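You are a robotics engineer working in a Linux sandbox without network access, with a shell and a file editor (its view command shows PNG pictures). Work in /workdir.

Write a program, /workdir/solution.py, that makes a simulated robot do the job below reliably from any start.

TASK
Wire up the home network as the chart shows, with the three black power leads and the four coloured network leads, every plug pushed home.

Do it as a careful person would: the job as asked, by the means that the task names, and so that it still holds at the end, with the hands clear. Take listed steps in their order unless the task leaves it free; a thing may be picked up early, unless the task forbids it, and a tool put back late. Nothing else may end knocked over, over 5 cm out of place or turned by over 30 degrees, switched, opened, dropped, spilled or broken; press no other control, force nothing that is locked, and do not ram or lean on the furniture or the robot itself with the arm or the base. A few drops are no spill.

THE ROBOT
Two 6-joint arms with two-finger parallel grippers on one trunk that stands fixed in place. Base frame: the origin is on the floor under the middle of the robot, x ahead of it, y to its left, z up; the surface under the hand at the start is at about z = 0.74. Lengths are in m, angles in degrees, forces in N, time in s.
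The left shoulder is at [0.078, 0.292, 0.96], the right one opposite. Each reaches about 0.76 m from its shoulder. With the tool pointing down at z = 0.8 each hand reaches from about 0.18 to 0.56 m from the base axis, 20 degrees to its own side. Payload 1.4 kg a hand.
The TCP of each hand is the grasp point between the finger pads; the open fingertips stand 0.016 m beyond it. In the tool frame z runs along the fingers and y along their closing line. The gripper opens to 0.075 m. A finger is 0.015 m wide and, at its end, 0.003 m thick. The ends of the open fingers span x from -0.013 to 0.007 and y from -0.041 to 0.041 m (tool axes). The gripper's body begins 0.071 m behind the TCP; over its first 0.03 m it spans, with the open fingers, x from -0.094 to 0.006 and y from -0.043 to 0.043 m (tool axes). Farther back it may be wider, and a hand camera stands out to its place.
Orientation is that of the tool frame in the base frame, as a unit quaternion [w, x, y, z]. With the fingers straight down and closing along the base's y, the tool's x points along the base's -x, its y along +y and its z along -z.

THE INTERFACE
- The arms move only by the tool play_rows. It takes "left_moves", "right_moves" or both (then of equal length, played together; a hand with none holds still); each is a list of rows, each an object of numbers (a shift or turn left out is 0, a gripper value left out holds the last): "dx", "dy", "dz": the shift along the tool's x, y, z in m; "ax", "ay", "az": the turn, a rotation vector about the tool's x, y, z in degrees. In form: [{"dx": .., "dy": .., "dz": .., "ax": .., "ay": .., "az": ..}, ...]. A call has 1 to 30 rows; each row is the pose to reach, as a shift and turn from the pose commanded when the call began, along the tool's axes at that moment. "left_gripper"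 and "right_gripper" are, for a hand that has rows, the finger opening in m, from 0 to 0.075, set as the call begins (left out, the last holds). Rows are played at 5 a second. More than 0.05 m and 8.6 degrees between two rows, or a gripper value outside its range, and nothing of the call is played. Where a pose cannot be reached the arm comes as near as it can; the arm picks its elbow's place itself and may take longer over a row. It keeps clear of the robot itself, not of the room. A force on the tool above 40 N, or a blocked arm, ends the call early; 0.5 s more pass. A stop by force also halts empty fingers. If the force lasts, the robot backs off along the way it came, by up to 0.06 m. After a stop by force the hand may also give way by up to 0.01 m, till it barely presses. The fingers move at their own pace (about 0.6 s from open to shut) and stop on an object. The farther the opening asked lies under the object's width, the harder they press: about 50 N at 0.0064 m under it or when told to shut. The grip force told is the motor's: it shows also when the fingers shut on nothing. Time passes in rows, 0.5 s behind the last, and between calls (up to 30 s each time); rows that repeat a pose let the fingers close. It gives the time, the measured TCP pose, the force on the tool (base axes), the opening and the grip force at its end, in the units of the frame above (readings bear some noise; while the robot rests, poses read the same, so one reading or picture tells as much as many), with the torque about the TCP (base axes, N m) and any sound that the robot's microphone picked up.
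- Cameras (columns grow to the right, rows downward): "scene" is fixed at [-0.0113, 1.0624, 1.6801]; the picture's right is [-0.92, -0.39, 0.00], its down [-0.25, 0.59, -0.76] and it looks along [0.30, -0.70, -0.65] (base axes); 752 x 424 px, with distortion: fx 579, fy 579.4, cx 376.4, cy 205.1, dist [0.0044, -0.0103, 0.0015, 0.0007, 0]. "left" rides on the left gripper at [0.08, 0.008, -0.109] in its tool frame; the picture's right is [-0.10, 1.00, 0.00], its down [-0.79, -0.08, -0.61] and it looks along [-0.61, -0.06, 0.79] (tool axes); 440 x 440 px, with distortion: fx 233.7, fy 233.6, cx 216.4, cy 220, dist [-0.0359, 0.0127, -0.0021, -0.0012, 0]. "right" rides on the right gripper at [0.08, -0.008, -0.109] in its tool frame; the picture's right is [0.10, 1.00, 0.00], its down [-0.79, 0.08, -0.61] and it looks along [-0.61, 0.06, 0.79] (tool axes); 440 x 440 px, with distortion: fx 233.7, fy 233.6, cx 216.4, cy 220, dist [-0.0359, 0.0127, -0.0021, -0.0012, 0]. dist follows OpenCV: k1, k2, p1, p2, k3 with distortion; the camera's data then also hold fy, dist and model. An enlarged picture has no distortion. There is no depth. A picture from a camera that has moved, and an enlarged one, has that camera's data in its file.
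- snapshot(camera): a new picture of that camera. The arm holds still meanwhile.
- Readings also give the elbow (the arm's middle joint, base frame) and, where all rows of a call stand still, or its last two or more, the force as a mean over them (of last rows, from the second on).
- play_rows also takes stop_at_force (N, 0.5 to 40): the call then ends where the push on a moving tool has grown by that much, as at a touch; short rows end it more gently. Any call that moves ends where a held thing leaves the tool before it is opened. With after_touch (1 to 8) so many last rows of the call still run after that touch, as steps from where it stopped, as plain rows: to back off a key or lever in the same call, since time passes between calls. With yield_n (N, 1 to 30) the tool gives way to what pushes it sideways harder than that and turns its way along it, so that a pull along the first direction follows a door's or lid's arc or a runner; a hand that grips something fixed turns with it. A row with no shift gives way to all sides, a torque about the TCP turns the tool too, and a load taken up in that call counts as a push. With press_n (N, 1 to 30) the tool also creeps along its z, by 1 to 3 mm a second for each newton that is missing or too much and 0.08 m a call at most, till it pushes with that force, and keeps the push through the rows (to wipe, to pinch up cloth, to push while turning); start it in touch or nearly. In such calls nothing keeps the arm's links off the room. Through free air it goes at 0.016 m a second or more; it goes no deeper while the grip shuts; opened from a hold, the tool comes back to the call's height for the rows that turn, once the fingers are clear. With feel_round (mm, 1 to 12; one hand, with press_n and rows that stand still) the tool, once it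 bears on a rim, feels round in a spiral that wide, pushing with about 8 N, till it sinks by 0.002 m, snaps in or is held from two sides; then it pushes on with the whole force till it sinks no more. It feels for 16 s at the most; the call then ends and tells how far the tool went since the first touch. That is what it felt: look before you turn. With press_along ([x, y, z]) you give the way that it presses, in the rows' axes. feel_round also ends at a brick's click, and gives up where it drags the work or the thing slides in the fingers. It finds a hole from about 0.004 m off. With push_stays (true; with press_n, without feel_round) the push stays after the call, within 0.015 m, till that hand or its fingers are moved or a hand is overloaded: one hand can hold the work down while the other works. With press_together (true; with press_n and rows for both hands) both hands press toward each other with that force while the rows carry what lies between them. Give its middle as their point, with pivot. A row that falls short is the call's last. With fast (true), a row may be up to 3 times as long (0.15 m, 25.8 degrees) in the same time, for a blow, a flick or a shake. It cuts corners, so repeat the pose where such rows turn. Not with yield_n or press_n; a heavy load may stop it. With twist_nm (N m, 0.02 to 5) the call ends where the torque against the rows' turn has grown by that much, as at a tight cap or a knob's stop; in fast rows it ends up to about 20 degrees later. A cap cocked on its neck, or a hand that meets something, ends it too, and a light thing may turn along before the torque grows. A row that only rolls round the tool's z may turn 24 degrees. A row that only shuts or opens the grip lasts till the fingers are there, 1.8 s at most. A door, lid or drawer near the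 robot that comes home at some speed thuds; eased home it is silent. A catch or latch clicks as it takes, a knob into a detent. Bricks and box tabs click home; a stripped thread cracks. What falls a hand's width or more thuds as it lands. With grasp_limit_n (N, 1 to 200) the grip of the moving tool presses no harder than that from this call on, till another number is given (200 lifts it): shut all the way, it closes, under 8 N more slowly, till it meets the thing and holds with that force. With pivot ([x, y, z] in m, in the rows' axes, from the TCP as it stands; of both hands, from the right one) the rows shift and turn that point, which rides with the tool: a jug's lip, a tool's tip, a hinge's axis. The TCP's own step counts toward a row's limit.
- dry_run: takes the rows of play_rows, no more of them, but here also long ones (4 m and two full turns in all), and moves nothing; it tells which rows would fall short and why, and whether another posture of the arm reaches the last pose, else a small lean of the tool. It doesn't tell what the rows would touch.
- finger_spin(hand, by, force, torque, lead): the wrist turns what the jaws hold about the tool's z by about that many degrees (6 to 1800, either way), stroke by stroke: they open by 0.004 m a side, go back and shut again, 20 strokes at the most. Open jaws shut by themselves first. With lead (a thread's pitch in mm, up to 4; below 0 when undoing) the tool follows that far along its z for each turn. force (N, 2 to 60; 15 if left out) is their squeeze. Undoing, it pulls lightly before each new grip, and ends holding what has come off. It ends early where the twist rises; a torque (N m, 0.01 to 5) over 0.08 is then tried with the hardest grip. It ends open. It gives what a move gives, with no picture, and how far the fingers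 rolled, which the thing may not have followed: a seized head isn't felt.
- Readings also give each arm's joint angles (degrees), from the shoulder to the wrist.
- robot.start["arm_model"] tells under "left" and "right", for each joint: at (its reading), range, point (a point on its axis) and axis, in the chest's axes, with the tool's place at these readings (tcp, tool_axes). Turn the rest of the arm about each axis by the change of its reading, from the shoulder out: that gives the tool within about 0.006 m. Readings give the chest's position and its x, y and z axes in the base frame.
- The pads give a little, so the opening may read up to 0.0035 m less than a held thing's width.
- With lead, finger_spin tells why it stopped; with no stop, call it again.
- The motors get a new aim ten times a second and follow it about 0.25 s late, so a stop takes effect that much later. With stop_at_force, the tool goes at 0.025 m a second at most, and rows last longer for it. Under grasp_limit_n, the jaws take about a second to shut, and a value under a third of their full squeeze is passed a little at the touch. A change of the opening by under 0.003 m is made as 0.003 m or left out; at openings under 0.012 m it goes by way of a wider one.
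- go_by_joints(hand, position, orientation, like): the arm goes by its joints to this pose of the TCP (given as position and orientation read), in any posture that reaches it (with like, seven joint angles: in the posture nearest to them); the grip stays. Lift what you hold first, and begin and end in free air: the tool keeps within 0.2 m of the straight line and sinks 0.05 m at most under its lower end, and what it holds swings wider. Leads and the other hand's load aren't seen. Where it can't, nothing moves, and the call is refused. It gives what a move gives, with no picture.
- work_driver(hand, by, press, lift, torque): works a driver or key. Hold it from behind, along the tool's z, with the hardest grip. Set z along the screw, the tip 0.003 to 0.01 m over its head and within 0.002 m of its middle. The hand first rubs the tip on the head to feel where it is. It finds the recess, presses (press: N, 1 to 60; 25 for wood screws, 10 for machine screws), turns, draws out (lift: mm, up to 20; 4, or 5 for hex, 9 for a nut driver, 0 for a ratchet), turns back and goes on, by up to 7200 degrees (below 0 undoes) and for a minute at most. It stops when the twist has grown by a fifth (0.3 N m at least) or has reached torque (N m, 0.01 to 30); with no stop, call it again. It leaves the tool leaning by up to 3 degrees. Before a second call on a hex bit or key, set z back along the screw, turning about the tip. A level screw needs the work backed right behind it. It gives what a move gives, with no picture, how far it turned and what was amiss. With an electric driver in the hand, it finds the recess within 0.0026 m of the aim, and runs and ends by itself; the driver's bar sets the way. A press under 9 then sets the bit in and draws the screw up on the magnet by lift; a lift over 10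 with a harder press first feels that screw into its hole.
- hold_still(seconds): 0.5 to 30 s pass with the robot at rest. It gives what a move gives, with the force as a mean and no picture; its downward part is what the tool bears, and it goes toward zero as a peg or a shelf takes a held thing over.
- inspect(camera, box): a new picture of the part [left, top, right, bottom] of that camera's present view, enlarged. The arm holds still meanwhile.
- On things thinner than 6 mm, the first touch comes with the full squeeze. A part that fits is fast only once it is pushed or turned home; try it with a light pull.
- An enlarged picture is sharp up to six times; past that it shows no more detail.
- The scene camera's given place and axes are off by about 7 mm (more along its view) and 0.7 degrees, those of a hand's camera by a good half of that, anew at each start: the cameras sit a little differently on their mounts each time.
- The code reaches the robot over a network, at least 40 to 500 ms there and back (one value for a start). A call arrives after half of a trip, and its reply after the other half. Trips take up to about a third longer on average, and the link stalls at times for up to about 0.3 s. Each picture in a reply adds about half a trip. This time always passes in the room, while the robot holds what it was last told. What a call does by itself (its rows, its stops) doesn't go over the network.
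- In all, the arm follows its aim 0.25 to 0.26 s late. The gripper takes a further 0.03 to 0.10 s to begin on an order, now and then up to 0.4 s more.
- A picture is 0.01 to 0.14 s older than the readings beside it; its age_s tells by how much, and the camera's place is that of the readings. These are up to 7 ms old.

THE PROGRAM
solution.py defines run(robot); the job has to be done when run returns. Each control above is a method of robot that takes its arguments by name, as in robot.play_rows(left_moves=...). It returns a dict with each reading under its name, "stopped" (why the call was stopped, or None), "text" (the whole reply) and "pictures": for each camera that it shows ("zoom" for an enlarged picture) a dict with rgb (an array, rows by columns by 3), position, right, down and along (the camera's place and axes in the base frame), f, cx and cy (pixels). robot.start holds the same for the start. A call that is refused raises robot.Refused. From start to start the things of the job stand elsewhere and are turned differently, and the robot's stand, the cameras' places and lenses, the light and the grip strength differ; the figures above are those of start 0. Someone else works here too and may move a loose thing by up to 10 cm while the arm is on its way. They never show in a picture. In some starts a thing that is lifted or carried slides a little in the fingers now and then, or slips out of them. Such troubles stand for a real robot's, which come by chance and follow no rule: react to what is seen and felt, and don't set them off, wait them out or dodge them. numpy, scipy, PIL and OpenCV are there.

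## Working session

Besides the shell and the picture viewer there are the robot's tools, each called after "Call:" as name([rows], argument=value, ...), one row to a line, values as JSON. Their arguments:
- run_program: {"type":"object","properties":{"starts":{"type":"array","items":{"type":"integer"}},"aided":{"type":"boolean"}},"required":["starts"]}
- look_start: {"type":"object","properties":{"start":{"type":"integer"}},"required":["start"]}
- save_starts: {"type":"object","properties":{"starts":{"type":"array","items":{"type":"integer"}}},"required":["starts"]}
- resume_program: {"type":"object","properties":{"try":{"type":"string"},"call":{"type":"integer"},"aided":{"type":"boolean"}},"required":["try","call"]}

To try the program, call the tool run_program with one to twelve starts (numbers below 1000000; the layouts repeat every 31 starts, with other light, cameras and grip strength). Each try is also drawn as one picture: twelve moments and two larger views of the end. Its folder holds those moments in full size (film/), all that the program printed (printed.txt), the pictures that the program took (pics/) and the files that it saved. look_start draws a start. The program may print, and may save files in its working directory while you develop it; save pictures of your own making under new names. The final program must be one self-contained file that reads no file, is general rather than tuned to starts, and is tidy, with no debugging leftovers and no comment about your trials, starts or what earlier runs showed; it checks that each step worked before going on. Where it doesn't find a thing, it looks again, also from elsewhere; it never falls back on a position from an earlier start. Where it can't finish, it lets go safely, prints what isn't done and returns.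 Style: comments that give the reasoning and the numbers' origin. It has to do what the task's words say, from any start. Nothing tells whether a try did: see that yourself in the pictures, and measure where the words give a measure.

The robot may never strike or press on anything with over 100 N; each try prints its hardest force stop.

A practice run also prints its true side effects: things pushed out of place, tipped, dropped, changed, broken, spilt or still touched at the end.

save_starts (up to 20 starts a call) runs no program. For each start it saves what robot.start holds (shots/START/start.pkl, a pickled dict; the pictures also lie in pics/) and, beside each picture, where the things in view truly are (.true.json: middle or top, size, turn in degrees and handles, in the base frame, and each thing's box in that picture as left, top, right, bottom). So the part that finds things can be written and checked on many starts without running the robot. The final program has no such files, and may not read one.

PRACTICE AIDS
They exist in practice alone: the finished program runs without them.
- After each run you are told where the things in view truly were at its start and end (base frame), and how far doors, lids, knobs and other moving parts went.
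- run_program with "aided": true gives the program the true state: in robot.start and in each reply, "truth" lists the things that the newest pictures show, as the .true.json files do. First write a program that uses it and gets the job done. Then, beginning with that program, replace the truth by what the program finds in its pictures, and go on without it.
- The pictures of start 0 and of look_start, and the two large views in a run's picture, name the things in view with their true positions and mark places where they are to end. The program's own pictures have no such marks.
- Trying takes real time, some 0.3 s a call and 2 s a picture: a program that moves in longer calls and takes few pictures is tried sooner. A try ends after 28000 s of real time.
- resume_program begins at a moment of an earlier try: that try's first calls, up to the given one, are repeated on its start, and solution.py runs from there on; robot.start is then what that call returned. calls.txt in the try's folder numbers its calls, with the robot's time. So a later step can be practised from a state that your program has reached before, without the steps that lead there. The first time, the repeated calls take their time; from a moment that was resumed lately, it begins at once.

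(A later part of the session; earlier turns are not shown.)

```bash
cd /workdir/dev; cat p.py k.py
```

```text
from r import *

HUES = {"red": np.array([1, -0.5, -0.5]), "yellow": np.array([0.5, 0.5, -1]), "green": np.array([-0.6, 1, -0.4]),
        "blue": np.array([-0.9, -0.1, 1]), "black": -LIGHT}

def block(x0, x1, half_y, half_z, bevel=0):
    half, middle = np.array([(x1 - x0) / 2, half_y, half_z]), np.array([(x0 + x1) / 2, 0, 0])
    signs = np.array([(a, b, c) for a in (-1, 1) for b in (-1, 1) for c in (-1, 1)])
    return MM * np.vstack([middle + signs * (half - bevel * (1 - axis)) for axis in np.eye(3)])

def cone(x0, x1, r0, r1):
    a = np.arange(16) * np.pi / 8
    return MM * np.vstack([np.c_[np.full(16, x), r * np.cos(a), r * np.sin(a)] for x, r in ((x0, r0), (x1, r1))])

NET0 = np.array([23.5, 7, 6, 2.3, 11.7, 4.6, 3.05, 13, 5.5, 4.0])
PWR0 = np.array([23.5, 6, 6, 2.3, 11.7, 4.6, 3.05, 9, 2.5, 2.5])
def plug_parts(colour, m=None):
    if m is None: m = PWR0 if colour == "black" else NET0
    nose = cone(0, m[7], m[8], m[8]) if colour == "black" else block(0, m[7], m[8], m[9])
    return [cone(-m[0] - m[4], -m[0], m[6], m[5]), block(-m[0], 0, m[1], m[2], m[3]), nose]

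def inside(polygon, pixels, margin=0.0):
    """Whether pixels lie in a convex polygon (in the order that cv2.convexHull gives), by more than margin."""
    run = unit(np.roll(polygon, -1, 0) - polygon)
    offset = pixels[:, None] - polygon
    return ((run[:, 0] * offset[..., 1] - run[:, 1] * offset[..., 0]) > margin).all(1)

def outline(parts, picture, T, spacing):
    """For each convex part: samples of its silhouette (vertex indices, fraction), and its polygon."""
    result = []
    for part in parts:
        pixels = picture.project(apply(T, part))
        hull = cv2.convexHull(pixels.astype(np.float32), returnPoints=False).ravel()
        a, b = hull, np.roll(hull, -1)
        ends = np.cumsum(np.linalg.norm(pixels[b] - pixels[a], axis=1))
        at = np.arange(spacing / 2, ends[-1], spacing)
        k = np.searchsorted(ends, at)
        starts = np.r_[0, ends[:-1]]
        result.append((a[k], b[k], ((at - starts[k]) / (ends[k] - starts[k]))[:, None], pixels[hull]))
    return result

def plug_edges(colour, picture, T, spacing=2.5, m=None, keep=None):
    parts = plug_parts(colour, m)
    lines = outline(parts, picture, T, spacing)
    edges = Edges()
    from_front = inverse(T)[0, 3] > 0
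    for i, (part, (a, b, f, _)) in enumerate(zip(parts, lines)):
        point = part[a] + f * (part[b] - part[a])
        pixel = picture.project(apply(T, point))
        if i < 2:
            ok = ~inside(lines[1 - i][3], pixel, -0.7)
            if from_front: ok &= ~inside(lines[2][3], pixel, -0.7)
            if i == 0: ok &= part[a, 0] != part[b, 0]
            step, weight = HUES[colour], 1
        else:
            ok = ~inside(lines[1][3], pixel, -1.5)
            step, weight = (-LIGHT if colour == "black" else LIGHT), 0.3
        edges += Edges.of(point[ok], unit(part[b] - part[a])[ok], (part.mean(0) - point)[ok], step, weight)
        if keep is not None: keep.append((i, a[ok], b[ok], f[ok]))
    return edges

PLUG_MIDDLE = np.array([-12 * MM, 0, 0])

def doubt(roll, pitch, yaw, along, across, up):
    """A plug's covariance in its own axes, from degrees and millimetres."""
    return np.diag(np.r_[np.radians([roll, pitch, yaw]), MM * np.array([along, across, up])] ** 2)

def fit_plug(picture, T, colour, spread, reach=0, turns=(0,)):
    """Plug to camera from a guess T and its covariance; also the new covariance and the share of the outline that was found."""
    about, axes = apply(T, PLUG_MIDDLE), np.kron(np.eye(2), T[:3, :3])
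    stiffness = 0.5 * axes @ np.linalg.inv(spread) @ axes.T
    scale = picture.focal[0] / np.linalg.norm(about) * MM
    guess, edges = T, plug_edges(colour, picture, T, max(2.5, scale))
    if reach:
        best, pixel, inside = search(picture, edges, [nudge(T, np.r_[T[:3, 2] * a, 0, 0, 0], about) for a in turns], int(reach / MM * scale), 0.3)
        if inside.any():
            J = jacobian(picture, apply(best, edges.point[inside]), about).reshape(-1, 6)
            shift = (pixel - edges.seen(picture, best)[0])[inside].ravel()
            guess = nudge(best, np.linalg.solve(J.T @ J + 30 * stiffness, J.T @ shift), about)
    for size in (1.5, 1.0, 0.6):
        edges = plug_edges(colour, picture, guess, max(2.5, 0.7 * scale))
        guess, _, share, information = align([picture], edges, T, 4 * stiffness, about, [max(1.5, size * scale)] * 2, guess, 0.25 * scale)
    return guess, 0.5 * axes.T @ np.linalg.inv(stiffness + information / 4) @ axes, share

def rolled(plug, angle):
    return plug @ pose(turn([angle, 0, 0]))

def find_latch(picture, T, colour):
    """A network plug's grey latch reaches back over its coloured body. Gives the roll from T at which such a stripe shows, or None."""
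    hue, angles = unit(HUES[colour] - HUES[colour].mean()), np.radians(np.arange(-60, 61, 3))
    def tint(points):
        return sample(picture.log, picture.project(points)) @ hue
    sideways = 2.4 * MM * unit(np.cross(T[:3, 0], T[:3, 3]))
    latch = np.array([apply(rolled(T, angle), LATCH) for angle in angles])
    body = np.median(tint(apply(T, np.outer(np.linspace(-20, -8, 7), [MM, 0, 0]))))
    stripe = np.mean(np.minimum(tint(latch + sideways), tint(latch - sideways)) - tint(latch), 1) / max(body, 0.3)
    if DEBUG_LATCH is not None: DEBUG_LATCH.append(stripe.max())  #DEV
    return angles[stripe.argmax()] if stripe.max() > 0.25 else None

LATCH = MM * np.array([(-2, 0, 7.6), (-3, 0, 7.9), (-4, 0, 8.2), (-5, 0, 8.5)])
DEBUG_LATCH = None  #DEV

def contrast(picture, T, colour):
    """The mean step in colour across a plug's outline; a black plug's shadow has the same shape, but a smaller step."""
    edges = plug_edges(colour, picture, T)
    pixel, normal = edges.seen(picture, T)
    steps = ((sample(picture.log, pixel + 2 * normal) - sample(picture.log, pixel - 2 * normal)) * edges.step).sum(1)
    return np.mean(steps * edges.weight * picture.sees(pixel))

def fit_lying_plug(picture, T, colour, spread, reach):
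    """As fit_plug, for a plug that the twist in its cable may have rolled; also whether it is fit to be plugged in from there."""
    def attempt(T, reach, turns):
        return fit_plug(picture, T, colour, spread, reach, turns)
    fits = [attempt(rolled(T, angle), reach, (-0.12, 0, 0.12)) for angle in np.radians([0, -23, 23, 45])]
    best = fits[np.argmax([contrast(picture, fit[0], colour) for fit in fits] * np.array([1.05, 1, 1, 1]))]
    if colour == "black":
        return (*best, True)
    angle = find_latch(picture, best[0], colour)
    if angle is None:
        return (*best, False)
    return (*(attempt(rolled(best[0], angle), 0, ()) if abs(angle) > 0.25 else best), True)
from p import *

SIDES = ("left", "right")
JOINTS = [0, 1, 3, 4, 5, 6]

def twist_pose(twist):
    return pose(turn(twist[:3]), twist[3:])

def tool_pose(position, yaw=0.0, lean=0.0, roll=0.0):
    """The tool pointing down, then leaned so that the fingers point ahead, then turned about the vertical (degrees)."""
    return pose(Rotation.from_euler("ZXY", [yaw, roll, -lean], degrees=True).as_matrix() @ np.diag([-1.0, 1.0, -1.0]), position)

def shifted(T, x=0.0, y=0.0, z=0.0):
    return pose(position=(x, y, z)) @ T

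class Chain:
    def __init__(self, model, chest):
        self.at = np.radians(model["at"])[JOINTS]
        self.range = np.radians(model["range"])[JOINTS]
        self.points = np.array(model["point"])[JOINTS] + chest
        self.axes = unit(np.array(model["axis"])[JOINTS])
        self.tool = pose(Rotation.from_matrix(np.array(model["tool_axes"]).T).as_matrix(), np.array(model["tcp"]) + chest)

    def joints(self, q):
        T, points, axes = np.eye(4), [], []
        for point, axis, angle in zip(self.points, self.axes, q - self.at):
            points.append(apply(T, point))
            axes.append(T[:3, :3] @ axis)
            R = turn(axis * angle)
            T = T @ pose(R, point - R @ point)
        return T @ self.tool, np.array(points), np.array(axes)

    def forward(self, q):
        T, points, axes = self.joints(q)
        return T, np.vstack([axes.T, np.cross(axes, T[:3, 3] - points).T])

    def clearance(self, q):
        """How far the hand (its camera and a ball round its body) is from where the robot stops it: a bar across the trunk's front
        and the upper arm. The sizes follow the limits that dry_run reports."""
        T, points, _ = self.joints(q)
        hand = apply(T, [(0.091, 0, -0.124), (-0.033, 0, -0.048)])
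        gaps = []
        for a, b in (np.array([(0.123, -0.4, 0.829), (0.123, 0.4, 0.829)]), points[1:3]):
            nearest = a + np.outer(np.clip((hand - a) @ (b - a) / ((b - a) @ (b - a)), 0, 1), b - a)
            gaps.append(np.linalg.norm(hand - nearest, axis=1) - [0.057, 0.115])
        return np.min(gaps)

    def solve(self, target, q):
        """Joint angles near q that come closest to the target, and whether they reach it."""
        for _ in range(40):
            T, J = self.forward(q)
            error = twist_between(target, T, T[:3, 3])
            if np.abs(error).max() < 1e-5:
                return q, True
            step = np.linalg.solve(J.T @ J + 1e-5 * np.eye(6), J.T @ error)
            q = q + step / max(1, np.abs(step).max() / 0.4)
        return q, False

    def room(self, q):
        """The least distance of a joint from its end."""
        return np.minimum(q - self.range[:, 0], self.range[:, 1] - q).min()

class Belief:
    """Kalman filter: the rack's place (x, y, z, yaw) and per arm 6 joint offsets, 6 passing errors, 6 errors of the camera's mount."""
    PASSING = np.array([0.003] * 3 + [0.8 * MM] * 3)

    def __init__(self):
        self.reset()

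    def reset(self):
        arm = np.r_[[0.025] * 3, [0.045] * 3, self.PASSING, [0.006] * 3, 3 * MM, 3 * MM, 4.5 * MM]
        self.x = np.r_[0.52, 0.04, 0.738, np.zeros(37)]
        self.P = np.diag(np.r_[0.08, 0.1, 0.007, 0.1, arm, arm] ** 2)

    def rack(self, x=None):
        x = self.x if x is None else x
        return pose(turn([0, 0, x[3]]), x[:3])

    def fade(self, first, share):
        part = slice(first, first + 6)
        self.x[part] *= share
        self.P[part] *= share
        self.P[:, part] *= share
        self.P[part, part] += (1 - share ** 2) * np.diag(self.PASSING ** 2)

    def slope(self, model, about):
        T = model(self.x)
        return np.array([twist_between(model(self.x + 1e-6 * e), T, about) for e in np.eye(len(self.x))]).T * 1e6

    def update(self, H, information, pull):
        gain = self.P @ H.T @ np.linalg.inv(np.eye(len(H)) + information @ H @ self.P @ H.T)
        self.x = self.x + gain @ pull
        self.P = self.P - gain @ information @ H @ self.P
        self.P = (self.P + self.P.T) / 2

    def observe(self, model, about, pictures, edges, reaches, guess, least, rough=1.0):
        """Fits the edges, whose pose in the camera is model(x), and takes the fit in if it is a good one."""
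        noise, floor = 0.5, rough ** 2 * np.diag([0.001 ** 2] * 3 + [(0.2 * MM) ** 2] * 3)
        T, H = model(self.x), self.slope(model, about)
        spread = H @ self.P @ H.T + floor
        stiffness = noise ** 2 * np.linalg.inv(4 * spread)
        fitted, hits, share, information = align(pictures, edges, T, stiffness, about, reaches, guess)
        twist = twist_between(fitted, T, about)
        surprise = twist @ np.linalg.solve(spread, twist)
        good = hits > 20 and share > least and surprise < 40
        if DEBUG: print(f"   observe hits {hits:.0f} share {share:.2f} surprise {surprise:.1f} {np.round(np.degrees(twist[:3]),2)} {np.round(twist[3:]*1e3,1)} {good}")
        if good:
            limit = np.linalg.inv(noise ** 2 * np.eye(6) + information @ floor)
            self.update(H, limit @ information, limit @ (information + stiffness) @ twist)
        return good

DEBUG = False

class Trouble(Exception):
    """A step didn't go as planned; the hand lets go and the job is looked at afresh."""

JOINT_STIFFNESS = np.array([350, 350, 350, 20, 20, 20.0])
TRAVEL_Z = 0.11

class Arm:
    def __init__(self, robot, side, belief):
        self.robot, self.side, self.belief = robot, side, belief
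        self.sign = 1 if side == "left" else -1
        self.first = 4 + 18 * SIDES.index(side)
        self.chain = Chain(robot.start["arm_model"][side], np.array(robot.start["chest position"]))
        self.reading, self.sounds, self.posture = None, [], list(robot.start[side + "_joint angles"])
        self.read(robot.start)
        self.told_mount = inverse(self.reading) @ Picture(robot.start["pictures"][side]).reported

    def read(self, reply):
        w, x, y, z = reply[self.side + "_orientation"]
        reading = pose(Rotation.from_quat([x, y, z, w]).as_matrix(), reply[self.side + "_position"])
        if self.reading is not None:
            moved = twist_between(reading, self.reading, self.reading[:3, 3])
            self.belief.fade(self.first + 6, np.exp(-np.linalg.norm(moved[3:]) / 0.25 - np.linalg.norm(moved[:3]) / 0.8))
        self.reading, self.reply = reading, reply
        self.q = np.radians(reply[self.side + "_joint angles"])[JOINTS]
        self.gap, self.force = reply[self.side + "_finger_gap"], np.array(reply[self.side + "_force"])

    def mount(self, x=None):
        x = self.belief.x if x is None else x
        return pose(position=x[self.first + 15:self.first + 18]) @ self.told_mount @ pose(turn(x[self.first + 12:self.first + 15]))

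    def tool(self, x=None):
        """The tool's true pose in the rack's frame."""
        x = self.belief.x if x is None else x
        offsets, passing = x[self.first:self.first + 6], x[self.first + 6:self.first + 12]
        bend = self.chain.forward(self.q + offsets)[0] @ inverse(self.chain.forward(self.q)[0])
        return inverse(self.belief.rack(x)) @ bend @ self.reading @ twist_pose(passing)

    def camera(self, x=None):
        return self.tool(x) @ self.mount(x)

    def reading_for(self, target):
        """What the motors read when the tool truly stands at the target."""
        offsets, passing = self.belief.x[self.first:self.first + 6], self.belief.x[self.first + 6:self.first + 12]
        true = self.belief.rack() @ target @ inverse(twist_pose(passing))
        q, _ = self.chain.solve(true, self.q + offsets)
        return self.chain.forward(q - offsets)[0] @ inverse(self.chain.forward(q)[0]) @ true

    def play(self, goals, step=0.035, grip=None):
        """Passes through poses that are given from the tool's present one, in rows of at most step and 7.5 degrees."""
        poses = [np.eye(4)]
        for goal in goals:
            last = poses[-1]
            rotation, shift = turn_of(last[:3, :3].T @ goal[:3, :3]), goal[:3, 3] - last[:3, 3]
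            count = int(max(np.linalg.norm(shift) / step, np.linalg.norm(rotation) / 0.13)) + 1
            poses += [pose(last[:3, :3] @ turn(rotation * k / count), last[:3, 3] + shift * k / count) for k in range(1, count + 1)]
        for first in range(0, len(poses) - 1, 30):
            moves = [inverse(poses[first]) @ T for T in poses[first + 1:first + 31]]
            rows = [dict(zip(("dx", "dy", "dz", "ax", "ay", "az"), map(float, np.r_[T[:3, 3], np.degrees(turn_of(T[:3, :3]))]))) for T in moves]
            fingers = {} if grip is None else {self.side + "_gripper": float(grip)}
            reply = self.ask(self.robot.play_rows, **{self.side + "_moves": rows}, **fingers)
            self.read(reply)
            if reply["stopped"] or "out of reach" in reply["text"]:
                raise Trouble(reply["stopped"] or "the arm fell short of its aim")

    def ask(self, control, **arguments):
        reply = control(**arguments)
        if reply.get("heard"):
            self.sounds.append(str(reply["heard"]))
        return reply

    def heard(self, sound):
        return any(sound in text for text in self.sounds)

    def grip(self, gap):
        self.play([np.eye(4)] * 3, grip=gap)

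    def go(self, *targets, **options):
        goals = [inverse(self.reading) @ self.reading_for(target) for target in targets]
        self.play(goals + goals[-1:], **options)

    def reaches(self, *targets):
        """Whether the arm can pass these poses one after the other."""
        offsets, q = self.belief.x[self.first:self.first + 6], self.q
        for target in targets:
            q, solved = self.chain.solve(self.belief.rack() @ target, q + offsets)
            q = q - offsets
            if not solved or self.chain.room(q) < 0.04 or self.chain.clearance(q) < 0.005:
                return False
        return True

    def travel(self, target, **options):
        """To the target by way of a height that clears the rack and the leads; the way bulges where the straight one can't be taken."""
        start, end = (shifted(T, z=max(0, TRAVEL_Z - T[2, 3])) for T in (self.tool(), target))
        twist = twist_between(end, start, start[:3, 3])
        ways = [[shifted(nudge(start, share * twist, start[:3, 3]), x, 0, z) for share in (0.2, 0.4, 0.6, 0.8)]
                for x, z in ((0, 0), (0.04, 0), (-0.04, 0), (0, 0.05), (0.08, 0.02))]
        self.go(start, *next((way for way in ways if self.reaches(*way)), []), end, target, **options)

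    def swing(self, target):
        """To the target by the joints, in the posture of the start."""
        goal = self.reading_for(target)
        self.read(self.ask(self.robot.go_by_joints, hand=self.side, position=goal[:3, 3].tolist(), like=self.posture,
                           orientation=np.roll(Rotation.from_matrix(goal[:3, :3]).as_quat(), 1).tolist()))

    def settle(self, target, tolerance, tries=6):
        """Friction makes small moves fall short or jump, so the miss (mm along the rack's axes) is taken out bit by bit."""
        for _ in range(tries):
            miss, tool = self.miss(target), self.tool()
            if (np.abs(miss[3:]) < MM * np.array(tolerance)).all() and np.abs(miss[:3]).max() < 0.03 or np.linalg.norm(self.force) > 12:
                break
            self.go(nudge(tool, -0.6 * miss, tool[:3, 3]))

    def loaded(self, target, point, force):
        """The command under which the soft joints hold the tool at the target while a point of it pushes ahead with that force."""
        goal = self.reading_for(target)
        q, _ = self.chain.solve(goal @ inverse(self.reading) @ self.chain.forward(self.q)[0], self.q)
        T, J = self.chain.forward(q)
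        push = self.belief.rack()[:3, 0] * force
        give = J.T @ np.r_[np.cross(T[:3, :3] @ point, push), push] / JOINT_STIFFNESS
        return goal @ inverse(T) @ self.chain.forward(q + give)[0]

    def miss(self, target, point=(0, 0, 0)):
        tool = self.tool()
        return twist_between(tool, target, apply(target, point))

    def snapshot(self, margin=2 * MM):
        picture = Picture(self.ask(self.robot.snapshot, camera=self.side)["pictures"][self.side])
        self.wide = picture
        self.reading = picture.reported @ inverse(self.told_mount)
        if margin: mask_hand(picture, self.mount(), self.gap, margin)
        return picture

    def zoom(self, point, half, margin=1 * MM):
        """An enlarged picture round a point of the rack's frame, about half (m) to each side of it."""
        local = apply(inverse(self.camera()), point)
        size = self.wide.free.shape[0]
        reach = int(np.clip(half / np.linalg.norm(local) * self.wide.focal[0], size / 12, size / 2 - 1))
        x, y = np.clip(np.round(self.wide.project(local)), reach, size - reach)
        picture = Picture(self.ask(self.robot.inspect, camera=self.side, box=[int(x - reach), int(y - reach), int(x + reach), int(y + reach)])["pictures"]["zoom"])
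        if margin: mask_hand(picture, self.mount(), self.gap, margin)
        return picture

    def see_fingers(self):
        pictures = [self.snapshot(0)]
        edges, model = finger_edges(self.gap), lambda x: inverse(self.mount(x))
        T = model(self.belief.x)
        about = T[:3, 3]
        best, _, _ = found = search(pictures[0], edges, [nudge(T, np.r_[0, 0, 0, about * k], about) for k in np.arange(-3, 4) * 0.02], 16)
        shift = (found[1] - edges.seen(pictures[0], best)[0]).mean(0) / pictures[0].focal * best[2, 3]
        guess = nudge(best, np.r_[0, 0, 0, shift, 0], about)
        pictures.append(self.zoom(apply(self.tool(), [0, 0, -0.008]), 0.052, 0))
        guess = align(pictures[:1], edges, T, np.diag([1 / 0.007 ** 2] * 3 + [1 / 0.004 ** 2] * 3), about, [3, 2], guess)[0]
        return self.belief.observe(model, about, pictures, edges, [3, 2, 1.5, 1.5], guess, 0.6)

    def see_rack(self, pictures, edges=RACK, guess=None, rough=1.0):
        model = lambda x: inverse(self.camera(x))
        return self.belief.observe(model, self.facing(), pictures, edges, (3, 2.5, 2, 1.5), guess, 0.5, rough)

    def facing(self):
        """The point of the rack in front of the camera, in the camera's frame."""
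        return apply(inverse(self.camera()), [0, np.clip(self.camera()[1, 3], -0.3, 0.3), PORT_Z])

    def find_rack(self, rough=1.0):
        """Looks for the rack in all the places where the filter allows it to be."""
        picture, model = self.snapshot(4 * MM), lambda x: inverse(self.camera(x))
        T, H = model(self.belief.x), self.belief.slope(model, self.facing())
        spread = 1.5 * H @ self.belief.P @ H.T + np.diag([0.005] * 3 + [0.002] * 3) ** 2
        for seed in range(3):
            found = locate_rack(picture, T, spread, self.facing(), seed)
            guess = max((fit_rack(picture, start, wide) for start, wide in ((found, False), (found, True), (T, False))), key=lambda fit: fit[1])[0]
            if self.see_rack([picture], guess=guess, rough=rough):
                return True
        return False
```

```bash
cd /workdir/dev; cat s.py c.py d.py
```

```text
from k import *
from itertools import combinations

TABLE_EDGE = -0.262
COLOURS = ("red", "yellow", "green", "blue", "black")
CABLE_LENGTH, CABLE_STEP = 0.312, 0.006
BOOT_END = np.array([-35.2 * MM, 0, 0])

def ramp(value, low, high):
    return np.clip((value - low) / (high - low), 0, 1)

def norm(v):
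    return np.linalg.norm(v, axis=-1)

def box_corners(x0, x1, y0, y1, z0, z1):
    return np.array([(x, y, z) for x in (x0, x1) for y in (y0, y1) for z in (z0, z1)], float)

class Light(Picture):  #DEV
    def __init__(self, p): self.__dict__.update(p.__getstate__())  #DEV
    def sees(self, pixels): return sample(self.free, pixels) > 0  #DEV
    def __setstate__(self, state): self.__dict__.update(state)  #DEV
    def full(self):  #DEV
        p = Picture.__new__(Picture); p.__setstate__(dict(self.__dict__)); return p  #DEV
CHROMA = {"red": 0.9, "yellow": 1.0, "green": 0.52, "blue": 0.7}

class View:
    """A picture with its camera's place in the rack's frame, sorted into the leads' colours."""

    def __init__(self, picture):
        self.camera = picture.camera
        self.picture = Light(picture)  #DEV
        camera = self.camera
        height, width = picture.free.shape
        K = np.array([[picture.focal[0], 0, picture.centre[0]], [0, picture.focal[1], picture.centre[1]], [0, 0, 1]])
        self.matrix = (K @ inverse(camera)[:3]).astype(np.float32)
        grid = np.dstack([*np.meshgrid(np.arange(width), np.arange(height)), np.ones((height, width))]) @ np.linalg.inv(K).T
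        source = picture.project(grid)
        log, free = sample(picture.log, source), picture.sees(source)
        free[[0, -1]] = free[:, [0, -1]] = False
        rays = grid @ camera[:3, :3].T
        ground = camera[:3, 3] - rays * (camera[2, 3] / np.minimum(rays[..., 2:], -0.05))
        def covered(corners):
            mask = np.zeros((height, width), np.uint8)
            cv2.fillConvexPoly(mask, cv2.convexHull(np.clip(self.pixels(corners), -5000, 5000).round().astype(np.int32)), 1)
            return mask > 0
        board = covered(box_corners(BOARD_X - MM, 0.1, -BOARD_Y, BOARD_Y, -MM, BOARD_Z + MM))
        dark = {name: covered(box_corners(-MM, 0.1, (DEVICES[name][1] - 11) * MM, (DEVICES[name][0] + 11) * MM, BOARD_Z - MM, TOP_Z + MM))
                for name in ("router", "switch")}
        table = free & (ground[..., 0] > TABLE_EDGE) & (ground[..., 0] < 0) & (np.abs(ground[..., 1]) < 0.45)
        light = log.mean(2)
        chroma = log - light[..., None]
        chroma = chroma - (np.median(chroma[table], 0) if table.any() else 0)
        strength = norm(chroma)
        shares = {}
        for colour in COLOURS[:4]:
            along = chroma @ unit(HUES[colour] - HUES[colour].mean())
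            behind = 0.42 * (board if colour == "yellow" else dark["switch"] if colour == "blue" else 0)
            shares[colour] = ramp((along - behind) / CHROMA[colour], 0.15, 0.52) * ramp(along / (strength + 1e-6), 0.8, 0.92)
        coloured = np.max(list(shares.values()), 0)
        size = 2 * int(0.012 * picture.focal[0] / max(camera[2, 3], 0.15)) + 1
        ambient = cv2.morphologyEx(light, cv2.MORPH_CLOSE, cv2.getStructuringElement(cv2.MORPH_ELLIPSE, (size, size)))
        shares["black"] = ramp(ambient - light, 0.15, 0.5) * ramp(strength, 0.3, 0.15)
        shade = ramp(np.percentile(light[table], 70) - light, 0.35, 0.7) if table.any() else 0
        trust = free * ramp(np.abs(ground[..., 1] - camera[1, 3]), 0.3, 0.15)
        self.maps, self.ground_y = {}, ground[..., 1].astype(np.float16)
        for colour, share in shares.items():
            hidden = np.clip(np.maximum(coloured, shares["black"] * 0.7) - share, 0, 1)
            weight = trust * (1 - 0.85 * hidden)
            if colour == "black":
                weight = weight * (ground[..., 0] > TABLE_EDGE + 3 * MM) * ~(dark["router"] | dark["switch"] | board) * (1 - 0.65 * shade * (1 - share))
            self.maps[colour] = (255 * np.dstack([share * weight, weight])).astype(np.uint8)

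    def forget(self, low, high):
        self.gone = getattr(self, "gone", []) + [(low, high)]  #DEV
        for values in self.maps.values():
            values[(self.ground_y > low) & (self.ground_y < high)] = 0

    def __getstate__(self): return (self.picture, getattr(self, "gone", []))  #DEV
    def __setstate__(self, state): self.__init__(state[0].full() if isinstance(state[0], Light) else state[0]); [self.forget(*g) for g in state[1]]  #DEV

    def pixels(self, points):
        seen = np.asarray(points, np.float32) @ self.matrix[:, :3].T + self.matrix[:, 3]
        return seen[..., :2] / np.maximum(seen[..., 2:], 0.01)

def vote(samples):
    """From -1 (bare in the views that see a point) to 1 (of that colour in all of them).
    One view alone says nothing about depth, so the strongest yes counts only in part."""
    yes, weight = np.moveaxis(np.sum(samples, 0, dtype=np.float32), -1, 0) / 255
    strongest = np.max([values[..., 0] for values in samples], 0) * np.float32(0.7 / 255)
    return (2 * yes - weight - strongest) / (weight - strongest + 0.35)

def evidence(views, colour, points):
    return vote([sample(view.maps[colour], view.pixels(points)) for view in views])

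def nearest_views(views, point, count):
    return sorted(views, key=lambda view: abs(view.camera[1, 3] - point[1]))[:count]

def heading(yaw, pitch):
    return np.stack([np.cos(yaw) * np.cos(pitch), np.sin(yaw) * np.cos(pitch), np.sin(pitch)], -1)

def plug_pose(middle, yaw, pitch=0.0, roll=0.0):
    rotation = Rotation.from_euler("ZYX", [yaw, -pitch, roll]).as_matrix()
    return pose(rotation, middle - rotation @ PLUG_MIDDLE)

def plug_angles(plug):
    yaw, pitch, roll = Rotation.from_matrix(plug[:3, :3]).as_euler("ZYX")
    return yaw, -pitch, roll

# Spots along and across a plug's outline, from the body's middle, and whether they are of its colour.
TEMPLATE = np.array([(x, y, 1) for x in (8.5, 4, 0, -4, -8.5) for y in (-4.2, 0, 4.2)] + [(x, 0, 1) for x in (-14, -18, -22, -26, -30)]
                    + [(x, y, -1) for x in (8, 0, -8) for y in (-10.5, 10.5)] + [(x, y, -1) for x in (-21, -28) for y in (-6.5, 6.5)]
                    + [(x, y, -1) for x in (19, 23) for y in (-5.5, 5.5)] + [(28, 0, -1), (32, 0, -1)])

def plug_likeness(views, colour, states):
    """States hold the body's middle, yaw and pitch."""
    axis = heading(states[:, 3], states[:, 4])
    samples = []
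    for view in views:
        across = unit(np.cross(axis, states[:, :3] - view.camera[:3, 3]))
        points = states[:, None, :3] + MM * (TEMPLATE[:, :1] * axis[:, None] + TEMPLATE[:, 1:2] * across[:, None])
        samples.append(sample(view.maps[colour], view.pixels(points)))
    value = vote(samples)
    return np.where(TEMPLATE[:, 2] > 0, value, -0.7 * value).mean(1)

def find_plugs(views, colour, count, y_range=(-0.55, 0.55)):
    """Likely loose plugs of that colour, the best first, as (likeness, pose)."""
    x, y, z = np.arange(-0.3, 0.0, 0.003), np.arange(*y_range, 0.003), MM * np.array([6, 11, 17, 24, 32, 41, 51])
    grid = np.stack(np.meshgrid(x, y, z, indexing="ij"), -1).astype(np.float32)
    volume = cv2.GaussianBlur(evidence(views, colour, grid), (0, 0), 1.1) - 2 * z.astype(np.float32)
    top, level = volume.max(2), volume.argmax(2)
    peaks = np.argwhere((top == cv2.dilate(top, np.ones((5, 5)))) & (top > 0))
    rng, found = np.random.default_rng(0), []
    for i, j in sorted(peaks, key=lambda at: -top[tuple(at)])[:3 * count]:
        middle = grid[i, j, level[i, j]].astype(float)
        near = nearest_views(views, middle, 5)
        states = np.c_[np.tile(middle, (720, 1)), np.linspace(-np.pi, np.pi, 720), np.zeros(720)]
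        for spread in (1, 0.7, 0.5, 0.3, 0.15):
            states += spread * rng.normal(size=states.shape) * [3 * MM, 3 * MM, 3 * MM, 0.12, 0.15] * (np.arange(len(states)) % 10 > 0)[:, None]
            states[:, 2] = np.maximum(states[:, 2], 6 * MM + 12 * MM * np.abs(states[:, 4]))
            score = plug_likeness(near, colour, states) - 2 * (states[:, 2] - 6 * MM) - 0.05 * np.abs(states[:, 4])
            # Both ways round are kept: the cable decides later which end is the nose.
            order = np.argsort(-score)
            same = np.cos(states[order, 3] - states[order[0], 3]) > 0
            best = [order[same][:10], order[~same][:10]]
            leaders = [(score[side[0]], states[side[0]]) for side in best if len(side)]
            states = np.repeat(states[np.concatenate(best)], 20, 0)
        found += leaders
    plugs = []
    for score, state in sorted(found, key=lambda f: -f[0]):
        plug = plug_pose(state[:3], state[3], state[4])
        if score > 0.25 and not any(same_body(plug, other) and plug[:3, 0] @ other[:3, 0] > 0 for _, other in plugs):
            plugs.append((score, plug))
    return plugs[:count]

def same_body(a, b):
    spine = np.outer([-24, -18, -12, -6, 0], [MM, 0, 0])
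    return norm(apply(a, spine)[:, None] - apply(b, spine)).min() < 6.5 * MM

def rest_cost(points):
    """A cable likes to lie on the table, and can't be inside the rack."""
    return 2 * np.abs(points[..., 2] - 2 * MM) + (points[..., 2] / 0.13) ** 2 + 2 * ((points[..., 0] > 0.004) & (points[..., 2] < TOP_Z) & (np.abs(points[..., 1]) < BOARD_Y))

STRAIN = 2.0

def follow(views, colour, plug):
    """Beam search along the cable from a plug: the best few courses of each length, as (score, points)."""
    width = 200
    yaw, pitch, _ = plug_angles(plug)
    bends = np.radians([(a, b) for a in (0, -4, 4, -9, 9, -16, 16, -26, 26) for b in (0, -7, 7, -16, 16)])
    strain = (bends ** 2).sum(1) * STRAIN
    courses, angles, score = apply(plug, BOOT_END + [[CABLE_STEP, 0, 0], [0, 0, 0]])[None], np.array([[yaw + np.pi, -pitch]]), np.zeros(1)
    found = [(0.0, courses[0])]
    for count in range(1, 37):
        parent = np.repeat(np.arange(len(courses)), len(bends))
        angles = (angles[:, None] + bends).reshape(-1, 2)
        at = courses[parent, -1] + CABLE_STEP * heading(*angles.T)
        grounded = (at[:, 2] < 2 * MM) & (at[:, 0] > TABLE_EDGE)
        at[grounded, 2], angles[grounded, 1] = 2 * MM, 0
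        score = score[parent] + evidence(nearest_views(views, at[0], 6), colour, at) - np.tile(strain, len(score)) - rest_cost(at)
        order = np.argsort(-score)[:10 * width]
        def distinct(size, count):
            cells = np.round(np.c_[at[order] / size, angles[order] / size * 0.015]).astype(int) @ 409 ** np.arange(5)
            return order[np.sort(np.unique(cells, return_index=True)[1])[:count]]
        if count % 2 == 0:
            found += [(score[i], np.vstack([courses[parent[i]], at[i]])) for i in distinct(0.012, 4)]
        keep = distinct(0.004, width)
        courses, angles, score = np.concatenate([courses[parent[keep]], at[keep, None]], 1), angles[keep], score[keep]
    return found

def join(views, colour, first, second):
    """The best whole cable from the courses that leave two plugs, with a smooth bridge of the length that is left between them."""
    def ends(found):
        return (np.array([s for s, _ in found]), np.array([c[-1] for _, c in found]), unit(np.array([c[-1] - c[-2] for _, c in found])),
                np.array([len(c) - 2 for _, c in found]) * CABLE_STEP)
    (s0, p0, d0, l0), (s1, p1, d1, l1) = ends(first), ends(second)
    left = CABLE_LENGTH - l0[:, None] - l1
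    i, j = np.nonzero((left > 0.02) & (norm(p0[:, None] - p1) < left + 0.012))
    if not len(i):
        return -1.0, None
    best = np.argsort(-(s0[i] + s1[j] + 0.4 * left[i, j] / CABLE_STEP))[:1500]
    i, j = i[best], j[best]
    left, t = left[i, j], np.linspace(0, 1, 17)[:, None]
    chord = p0[i, None] + (3 * t ** 2 - 2 * t ** 3) * (p1[j] - p0[i])[:, None]
    bulge = t * (1 - t) ** 2 * d0[i, None] + t ** 2 * (1 - t) * d1[j, None]
    size = left.copy()
    for _ in range(5):
        bridge = chord + size[:, None, None] * bulge
        size = np.clip(size + 1.5 * (left - norm(np.diff(bridge, axis=1)).sum(1)), 0.9 * left, 2.2 * left)
    bridge[..., 2] = np.where(bridge[..., 0] > TABLE_EDGE, np.maximum(bridge[..., 2], 2 * MM), bridge[..., 2])
    links = np.diff(bridge, axis=1)
    steps = norm(links) / CABLE_STEP
    bends = norm(np.diff(np.concatenate([d0[i, None], unit(links), -d1[j, None]], 1), axis=1))
    middles = bridge[:, 1:] - links / 2
    score = (s0[i] + s1[j] + ((evidence(views, colour, middles) - rest_cost(middles)) * steps).sum(1)
             - STRAIN * (bends ** 2).sum(1) / steps.mean(1) - ((steps.sum(1) * CABLE_STEP - left) / 0.008) ** 2)
    k = score.argmax()
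    course = np.vstack([first[i[k]][1][1:-1], bridge[k], second[j[k]][1][-2:0:-1]])
    run = np.r_[0, np.cumsum(norm(np.diff(course, axis=0)))]
    return score[k] * CABLE_STEP / CABLE_LENGTH, np.column_stack([np.interp(np.linspace(0, run[-1], 105), run, axis) for axis in course.T])

def find_leads(views, colour, count, plugs, seated):
    """The likeliest count leads between the plugs (likeness, pose), as (score, index, index, course). The first few plugs are seated,
    each of another lead. Also the margin over the best choice that gives one of these another partner."""
    courses = [follow(views, colour, plug) for _, plug in plugs]
    leads = []
    for a, b in combinations(range(len(plugs)), 2):
        if b >= seated and not same_body(plugs[a][1], plugs[b][1]):
            score, course = join(nearest_views(views, (plugs[a][1][:3, 3] + plugs[b][1][:3, 3]) / 2, 7), colour, courses[a], courses[b])
            if course is not None:
                leads.append((score + (plugs[a][0] + plugs[b][0]) / 2, a, b, course))
    choices = []
    for choice in combinations(sorted(leads, key=lambda lead: -lead[0])[:30], count):
        ends = [end for lead in choice for end in lead[1:3]]
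        if (len(set(ends)) == len(ends) and set(ends) >= set(range(seated))
                and not any(same_body(plugs[a][1], plugs[b][1]) for a, b in combinations(ends, 2))):
            choices.append((sum(lead[0] for lead in choice), sorted(choice, key=lambda lead: lead[1])))
    if not choices:
        return [], 0
    top, best = max(choices, key=lambda choice: choice[0])
    rivals = [score for score, choice in choices if not all(same_body(plugs[a[2]][1], plugs[b[2]][1]) for a, b in zip(best[:seated], choice))]
    return best, top - max(rivals, default=0)
from s import *

LINKS = [("red", "modem LAN", "router WAN"), ("yellow", "router LAN2", "switch 1"), ("blue", "switch 2", "wall LOFT"),
         ("green", "switch 3", "wall STUDY"), ("black", "modem 9V", "backup 9V"), ("black", "router 12V", "backup 12V"),
         ("black", "backup 5V", "switch 5V")]

def port_pose(name):
    return pose(position=[0, PORTS[name], PORT_Z])

def in_mouth(plug):
    """Whether a plug that isn't home still hangs in a port."""
    return plug[0, 3] > -0.014 and abs(plug[2, 3] - PORT_Z) < 0.006

def lying(plug):
    """A plug as the survey found it, with its covariance; one that is that low and level lies flat on the table."""
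    yaw, pitch, _ = plug_angles(plug)
    if plug[2, 3] < 9 * MM and abs(pitch) < 0.15:
        plug = plug_pose(np.r_[apply(plug, PLUG_MIDDLE)[:2], 6.5 * MM], yaw)
    return plug, doubt(5, 4, 6, 3, 3, 1.2 + 0.1 * (plug[2, 3] / MM - 6))

def nose_length(colour):
    return 9 * MM if colour == "black" else 13 * MM

# A spot of an obstacle is a row: point, radius, direction, and how bad it is to meet it.
def plug_spots(plug):
    x, radius = MM * np.array([[-33, -30, -27, -24, -21, -18, -15, -12, -9, -6, -3, 0, 3, 6, 9], [3, 4, 4, 5, 7, 7, 7, 7, 7, 7, 7, 6, 5, 5, 4]])
    return np.c_[apply(plug, np.outer(x, [1, 0, 0])), radius, np.tile(plug[:3, 0], (len(x), 1)), np.ones(len(x))]

def cable_spots(course, anchored):
    """Close to a plug that is home a cable has no slack: pressing on it there pulls the plug out."""
    run = np.linspace(0, CABLE_LENGTH, len(course))
    firmness = 1 + anchored[0] * (0.06 / (run + 0.015)) ** 2 + anchored[1] * (0.06 / (run[::-1] + 0.015)) ** 2
    return np.c_[course, np.full(len(course), 2.3 * MM), unit(np.gradient(course, axis=0)), firmness]

class Lead:
    """Two plugs' poses, the ports that they are in (None if loose), and the cable's course from the first to the second."""

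    def __init__(self, colour, plugs, ports, course):
        self.colour, self.plugs, self.ports, self.course = colour, list(plugs), list(ports), course

    def spots(self, end=0):
        """From the nose of the plug at that end to the other's, about 3 mm apart."""
        cable = cable_spots(self.course, [port is not None for port in self.ports])
        return np.vstack([plug_spots(self.plugs[0])[::-1], cable, plug_spots(self.plugs[1])])[::-1 if end else 1]

    def span(self):
        y = self.spots()[:, 1]
        return y.min(), y.max()

HAND_Z = np.r_[FINGER_Z, MM * np.array([-55, -71, -88, -92, -160])]
HAND_FRONT = np.r_[FINGER_FRONT, MM * np.array([-80, -94, -94, -94, -94])]
HAND_BACK = np.r_[FINGER_BACK, MM * np.array([7, 7, 7, 100, 100])]
HAND_OUT = np.r_[FINGER_OUT, MM * np.array([25, 31, 33, 33, 40])]

def intrusion(tool, gap, spots):
    """How far, sideways, each spot (point and radius) lies inside the hand, the room between the fingers included."""
    (x, y, z), radius = apply(inverse(tool), spots[:, :3]).T, spots[:, 3]
    front, back, out = (np.interp(-z, -HAND_Z, values) for values in (HAND_FRONT, HAND_BACK, HAND_OUT))
    within = np.minimum(np.minimum(x - front, back - x), HAND_Z[0] - z) + np.minimum(radius, 3 * MM)
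    return ramp(within, -MM, MM) * np.maximum(gap / 2 + PAD + out + radius - np.abs(y), 0)

def rack_spots(ports):
    section = MM * np.array([(6, 8), (6, 17), (6, 26), (0, 35), (0, 45), (0, 55), (0, 63), (1, 70), (15, 70), (35, 70), (60, 70)]
                            + [(115, z) for z in range(80, 300, 20)])
    spots = [(x, y, z, 2 * MM) for x, z in section for y in np.arange(-BOARD_Y, BOARD_Y, 0.008)]
    return np.vstack([spots] + [plug_spots(port_pose(name))[:12, :4] for name in ports])

def above_table(tool):
    """The tool, raised if need be till the fingertips just clear the table."""
    tips = apply(tool, [(x, y, FINGER_Z[0]) for x in (-5.2 * MM, 6 * MM) for y in (-0.01, 0.01)])
    return shifted(tool, z=max(0, 0.3 * MM - tips[:, 2].min()) * (tips[:, 0].max() > TABLE_EDGE - 0.012))

def hold(lean, back):
    """The tool in the frame of a plug that it holds so far back from the body's front, with the fingertips 5 mm under its axis."""
    tips = FINGER_Z[0] * np.cos(np.radians(lean)) + 6 * MM * abs(np.sin(np.radians(lean)))
    return tool_pose([-back, 0, tips - 5 * MM], 0, lean)

class Grasp:
    """The hand comes down, that far open, at a slide's distance along the plug or cable, and slides to the tool's pose."""

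    def __init__(self, frame, holding, gap, slide, price):
        self.holding, self.gap, self.slide, self.price = holding, gap, slide, price
        self.tool = above_table(frame @ holding)
        self.entry = shifted(self.tool, *(slide * unit(frame[:2, 0])))

    def cost(self, hard, soft):
        """A cable under the fingers as they come down is trapped; one met while sliding is pushed away unless it lies lengthwise.
        A cable straight across both fingers costs about 2."""
        if any(intrusion(tool, self.gap, hard).any() for tool in (self.entry, self.tool)):
            return np.inf
        down, there = intrusion(self.entry, self.gap, soft), intrusion(self.tool, self.gap, soft)
        lengthwise = 0.08 + (1 - (soft[:, 4:7] @ self.tool[:3, 1]) ** 2) ** 3
        # The wide parts higher up only brush a cable aside.
        weight = soft[:, 7] * (0.15 + 0.85 * ramp(apply(inverse(self.tool), soft[:, :3])[:, 2], -0.05, -0.015))
        return self.price + ((down + np.maximum(there - down, 0) * lengthwise) * weight).sum() / 0.05

def plug_grasps(plug):
    """The grasps with which a plug can be pushed home."""
    return [Grasp(plug, hold(lean, back * MM), gap * MM, slide * MM, price + (28 - gap) * 0.02 + abs(slide) * 0.008)
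            for lean, back, price in ((35, 20, 0), (27, 23, 0.25)) for gap in (28, 22) for slide in (0, -12, 12, -22, 22)]

def pinch(lean, reverse):
    """The tool in the frame of a bit of cable that it takes between the very fingertips, which end 5 mm under it."""
    tool = hold(lean, 0)
    return pose(turn([0, 0, np.pi * reverse])) @ shifted(tool, -FINGER_Z[0] * np.sin(np.radians(lean)))

def squared(held):
    """A plug's pose in the tool's frame, rolled till its sides face the pads."""
    across = unit(np.cross(np.cross(held[:3, 0], [0, 1, 0]), held[:3, 0]))
    return pose(np.c_[held[:3, 0], across, np.cross(held[:3, 0], across)], held[:3, 3])

def near(spots, point, radius):
    return spots[norm(spots[:, :2] - point[:2]) < radius]

def arc(left, right):
    """The course that a cable is expected to take between two ports: a parabola of the cable's length that sags by 0.3 of its depth."""
    t = np.linspace(0, 1, 105)[:, None]
    a, b = (apply(port_pose(name), BOOT_END) for name in (left, right))
    depth = 0.45 * np.sqrt(CABLE_LENGTH ** 2 - norm(a - b) ** 2)
    return a + (3 * t ** 2 - 2 * t ** 3) * (b - a) - 4 * t * (1 - t) * depth * np.array([1, 0, 0.3])
"""Development wrapper: notes, pictures, checkpoints."""
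from j import *
from h import Logged, checkpoint, restore
import p as P
P.DEBUG_LATCH=[]; SCENE=False
import time, glob, os, traceback
np.set_printoptions(suppress=True,linewidth=200,precision=2)
def fmt(T): return f"({T[0,3]*1e3:.0f},{T[1,3]*1e3:.0f},{T[2,3]*1e3:.0f}|{np.degrees(plug_angles(T)[0]):.0f},{np.degrees(plug_angles(T)[1]):.0f})"
def fine(T): return f"{np.round(T[:3,3]*1e3,1)}{np.round(np.degrees(plug_angles(T)),1)}"
def ortho(pics,z=0.004,res=1.0):
    X,Y=np.meshgrid(np.arange(40,-340,-res)*MM,np.arange(480,-480,-res)*MM,indexing='ij'); P=np.dstack([X,Y,0*X+z]); out=np.zeros(X.shape+(3,),np.float32); best=np.full(X.shape,1e9)
    for p in pics:
        L=apply(inverse(p.camera),P); px=p.project(L); d=np.linalg.norm(L,axis=2)+10*~p.sees(px)
        m=d<best; out[m]=sample(p.rgb,px)[m]; best[m]=d[m]
    return (255*(out/255)**0.75).astype(np.uint8)
def px(P): return np.c_[480-np.atleast_2d(P)[:,1]*1e3,40-np.atleast_2d(P)[:,0]*1e3].round().astype(np.int32)
BGR={'red':(0,0,255),'yellow':(0,255,255),'green':(0,255,0),'blue':(255,128,0),'black':(255,0,255)}
def overview(job):
    im=ortho([v.picture for v in job.views.values()])[...,::-1].copy()
    for l in job.leads:
        for T,port in zip(l.plugs,l.ports):
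            u,v=px(apply(T,[[0,0,0],[-0.035,0,0]])); cv2.arrowedLine(im,tuple(v),tuple(u),(255,255,0) if port else (255,255,255),1)
        for q in px(l.course[::2]): im[max(q[1],0):q[1]+1,max(q[0],0):q[0]+1]=BGR[l.colour] if l.colour=='black' else (255,255,255)
    return im
class Dev(Job):
    def note(s,*w):
        line=f'#{getattr(s.robot,"n",0)} '+' '.join(fmt(x) if isinstance(x,np.ndarray) and x.shape==(4,4) else str(x).replace('np.float64','').replace('np.float32','') for x in w)
        open('notes.txt','a').write(line+'\n') if s.robot else print(line)
    def show(s,kind,*a):
        if s.robot is None: return
        if kind=='survey': cv2.imwrite(f'top_{s.robot.n:04d}.jpg',overview(s))
        if kind=='checkpoint': checkpoint(s.robot,s)
        if kind=='scene' and SCENE:
            if not hasattr(s,'scene'): s.scene=Picture(s.robot.snapshot(camera='scene')['pictures']['scene'])
            p=s.scene; at=a[0].tool()[:3,3]*[0.5,1,0]+[-0.08,0,0.08]; L=apply(inverse(p.reported)@s.belief.rack(),at); c=p.project(L); r=0.17/np.linalg.norm(L)*p.focal[0]
            c=np.clip(c,r,[752-r,424-r]); cv2.imwrite(f'scene_{s.robot.n:04d}.jpg',cv2.resize(s.robot.inspect(camera='scene',box=[int(c[0]-r),int(c[1]-r),int(c[0]+r),int(c[1]+r)])['pictures']['zoom']['rgb'][...,::-1],(360,360)))
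        if kind=='plug':
            arm,z,colour,T,share=a
            cv2.imwrite(f'plug_{s.robot.n:04d}.jpg',draw(z,[(plug_edges(colour,z,T,6),T,(255,255,255))],1)[...,::-1])
            s.note('  plug',fine(arm.camera()@T),'hand',fine(hold(35,0.02)@arm.mount()@T),round(share,2),*([f'latch {P.DEBUG_LATCH.pop():.2f}'] if P.DEBUG_LATCH else []))
def revive(robot,run,n):
    job=restore(robot,run,n); job.__class__=Dev
    for k,v in dict(sweeps=0,upright={'black'},ghosts=[],setbacks=0).items(): job.__dict__.setdefault(k,v)
    for a in job.arms: a.__dict__.setdefault('posture',[20*a.sign,3,0,90,85,90,20])
    return job
def run(robot,resume=None,steps=None):
    robot=Logged(robot); t0=time.time()
    if resume: job=revive(robot,*resume)
    else:
        job=Dev(robot); job.begin()
    try:
        if steps:
            for i in range(steps):
                job.survey(); checkpoint(robot,job)
                try: job.step()
                except Trouble as e: job.note('TROUBLE',e); job.forget_all()
        else: job.work()
        job.survey(); job.find(); job.park(job.out)
    except Exception: job.note(traceback.format_exc())
    job.note('END',len(job.filled()),round(time.time()-t0),round(time.process_time())); t=open('notes.txt').read(); print('END',len(job.filled()),*[f'{k} {t.count(k)}' for k in ('TROUBLE','POP','LOOSE','FLIP','laid','failed','Traceback') if k in t])
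```

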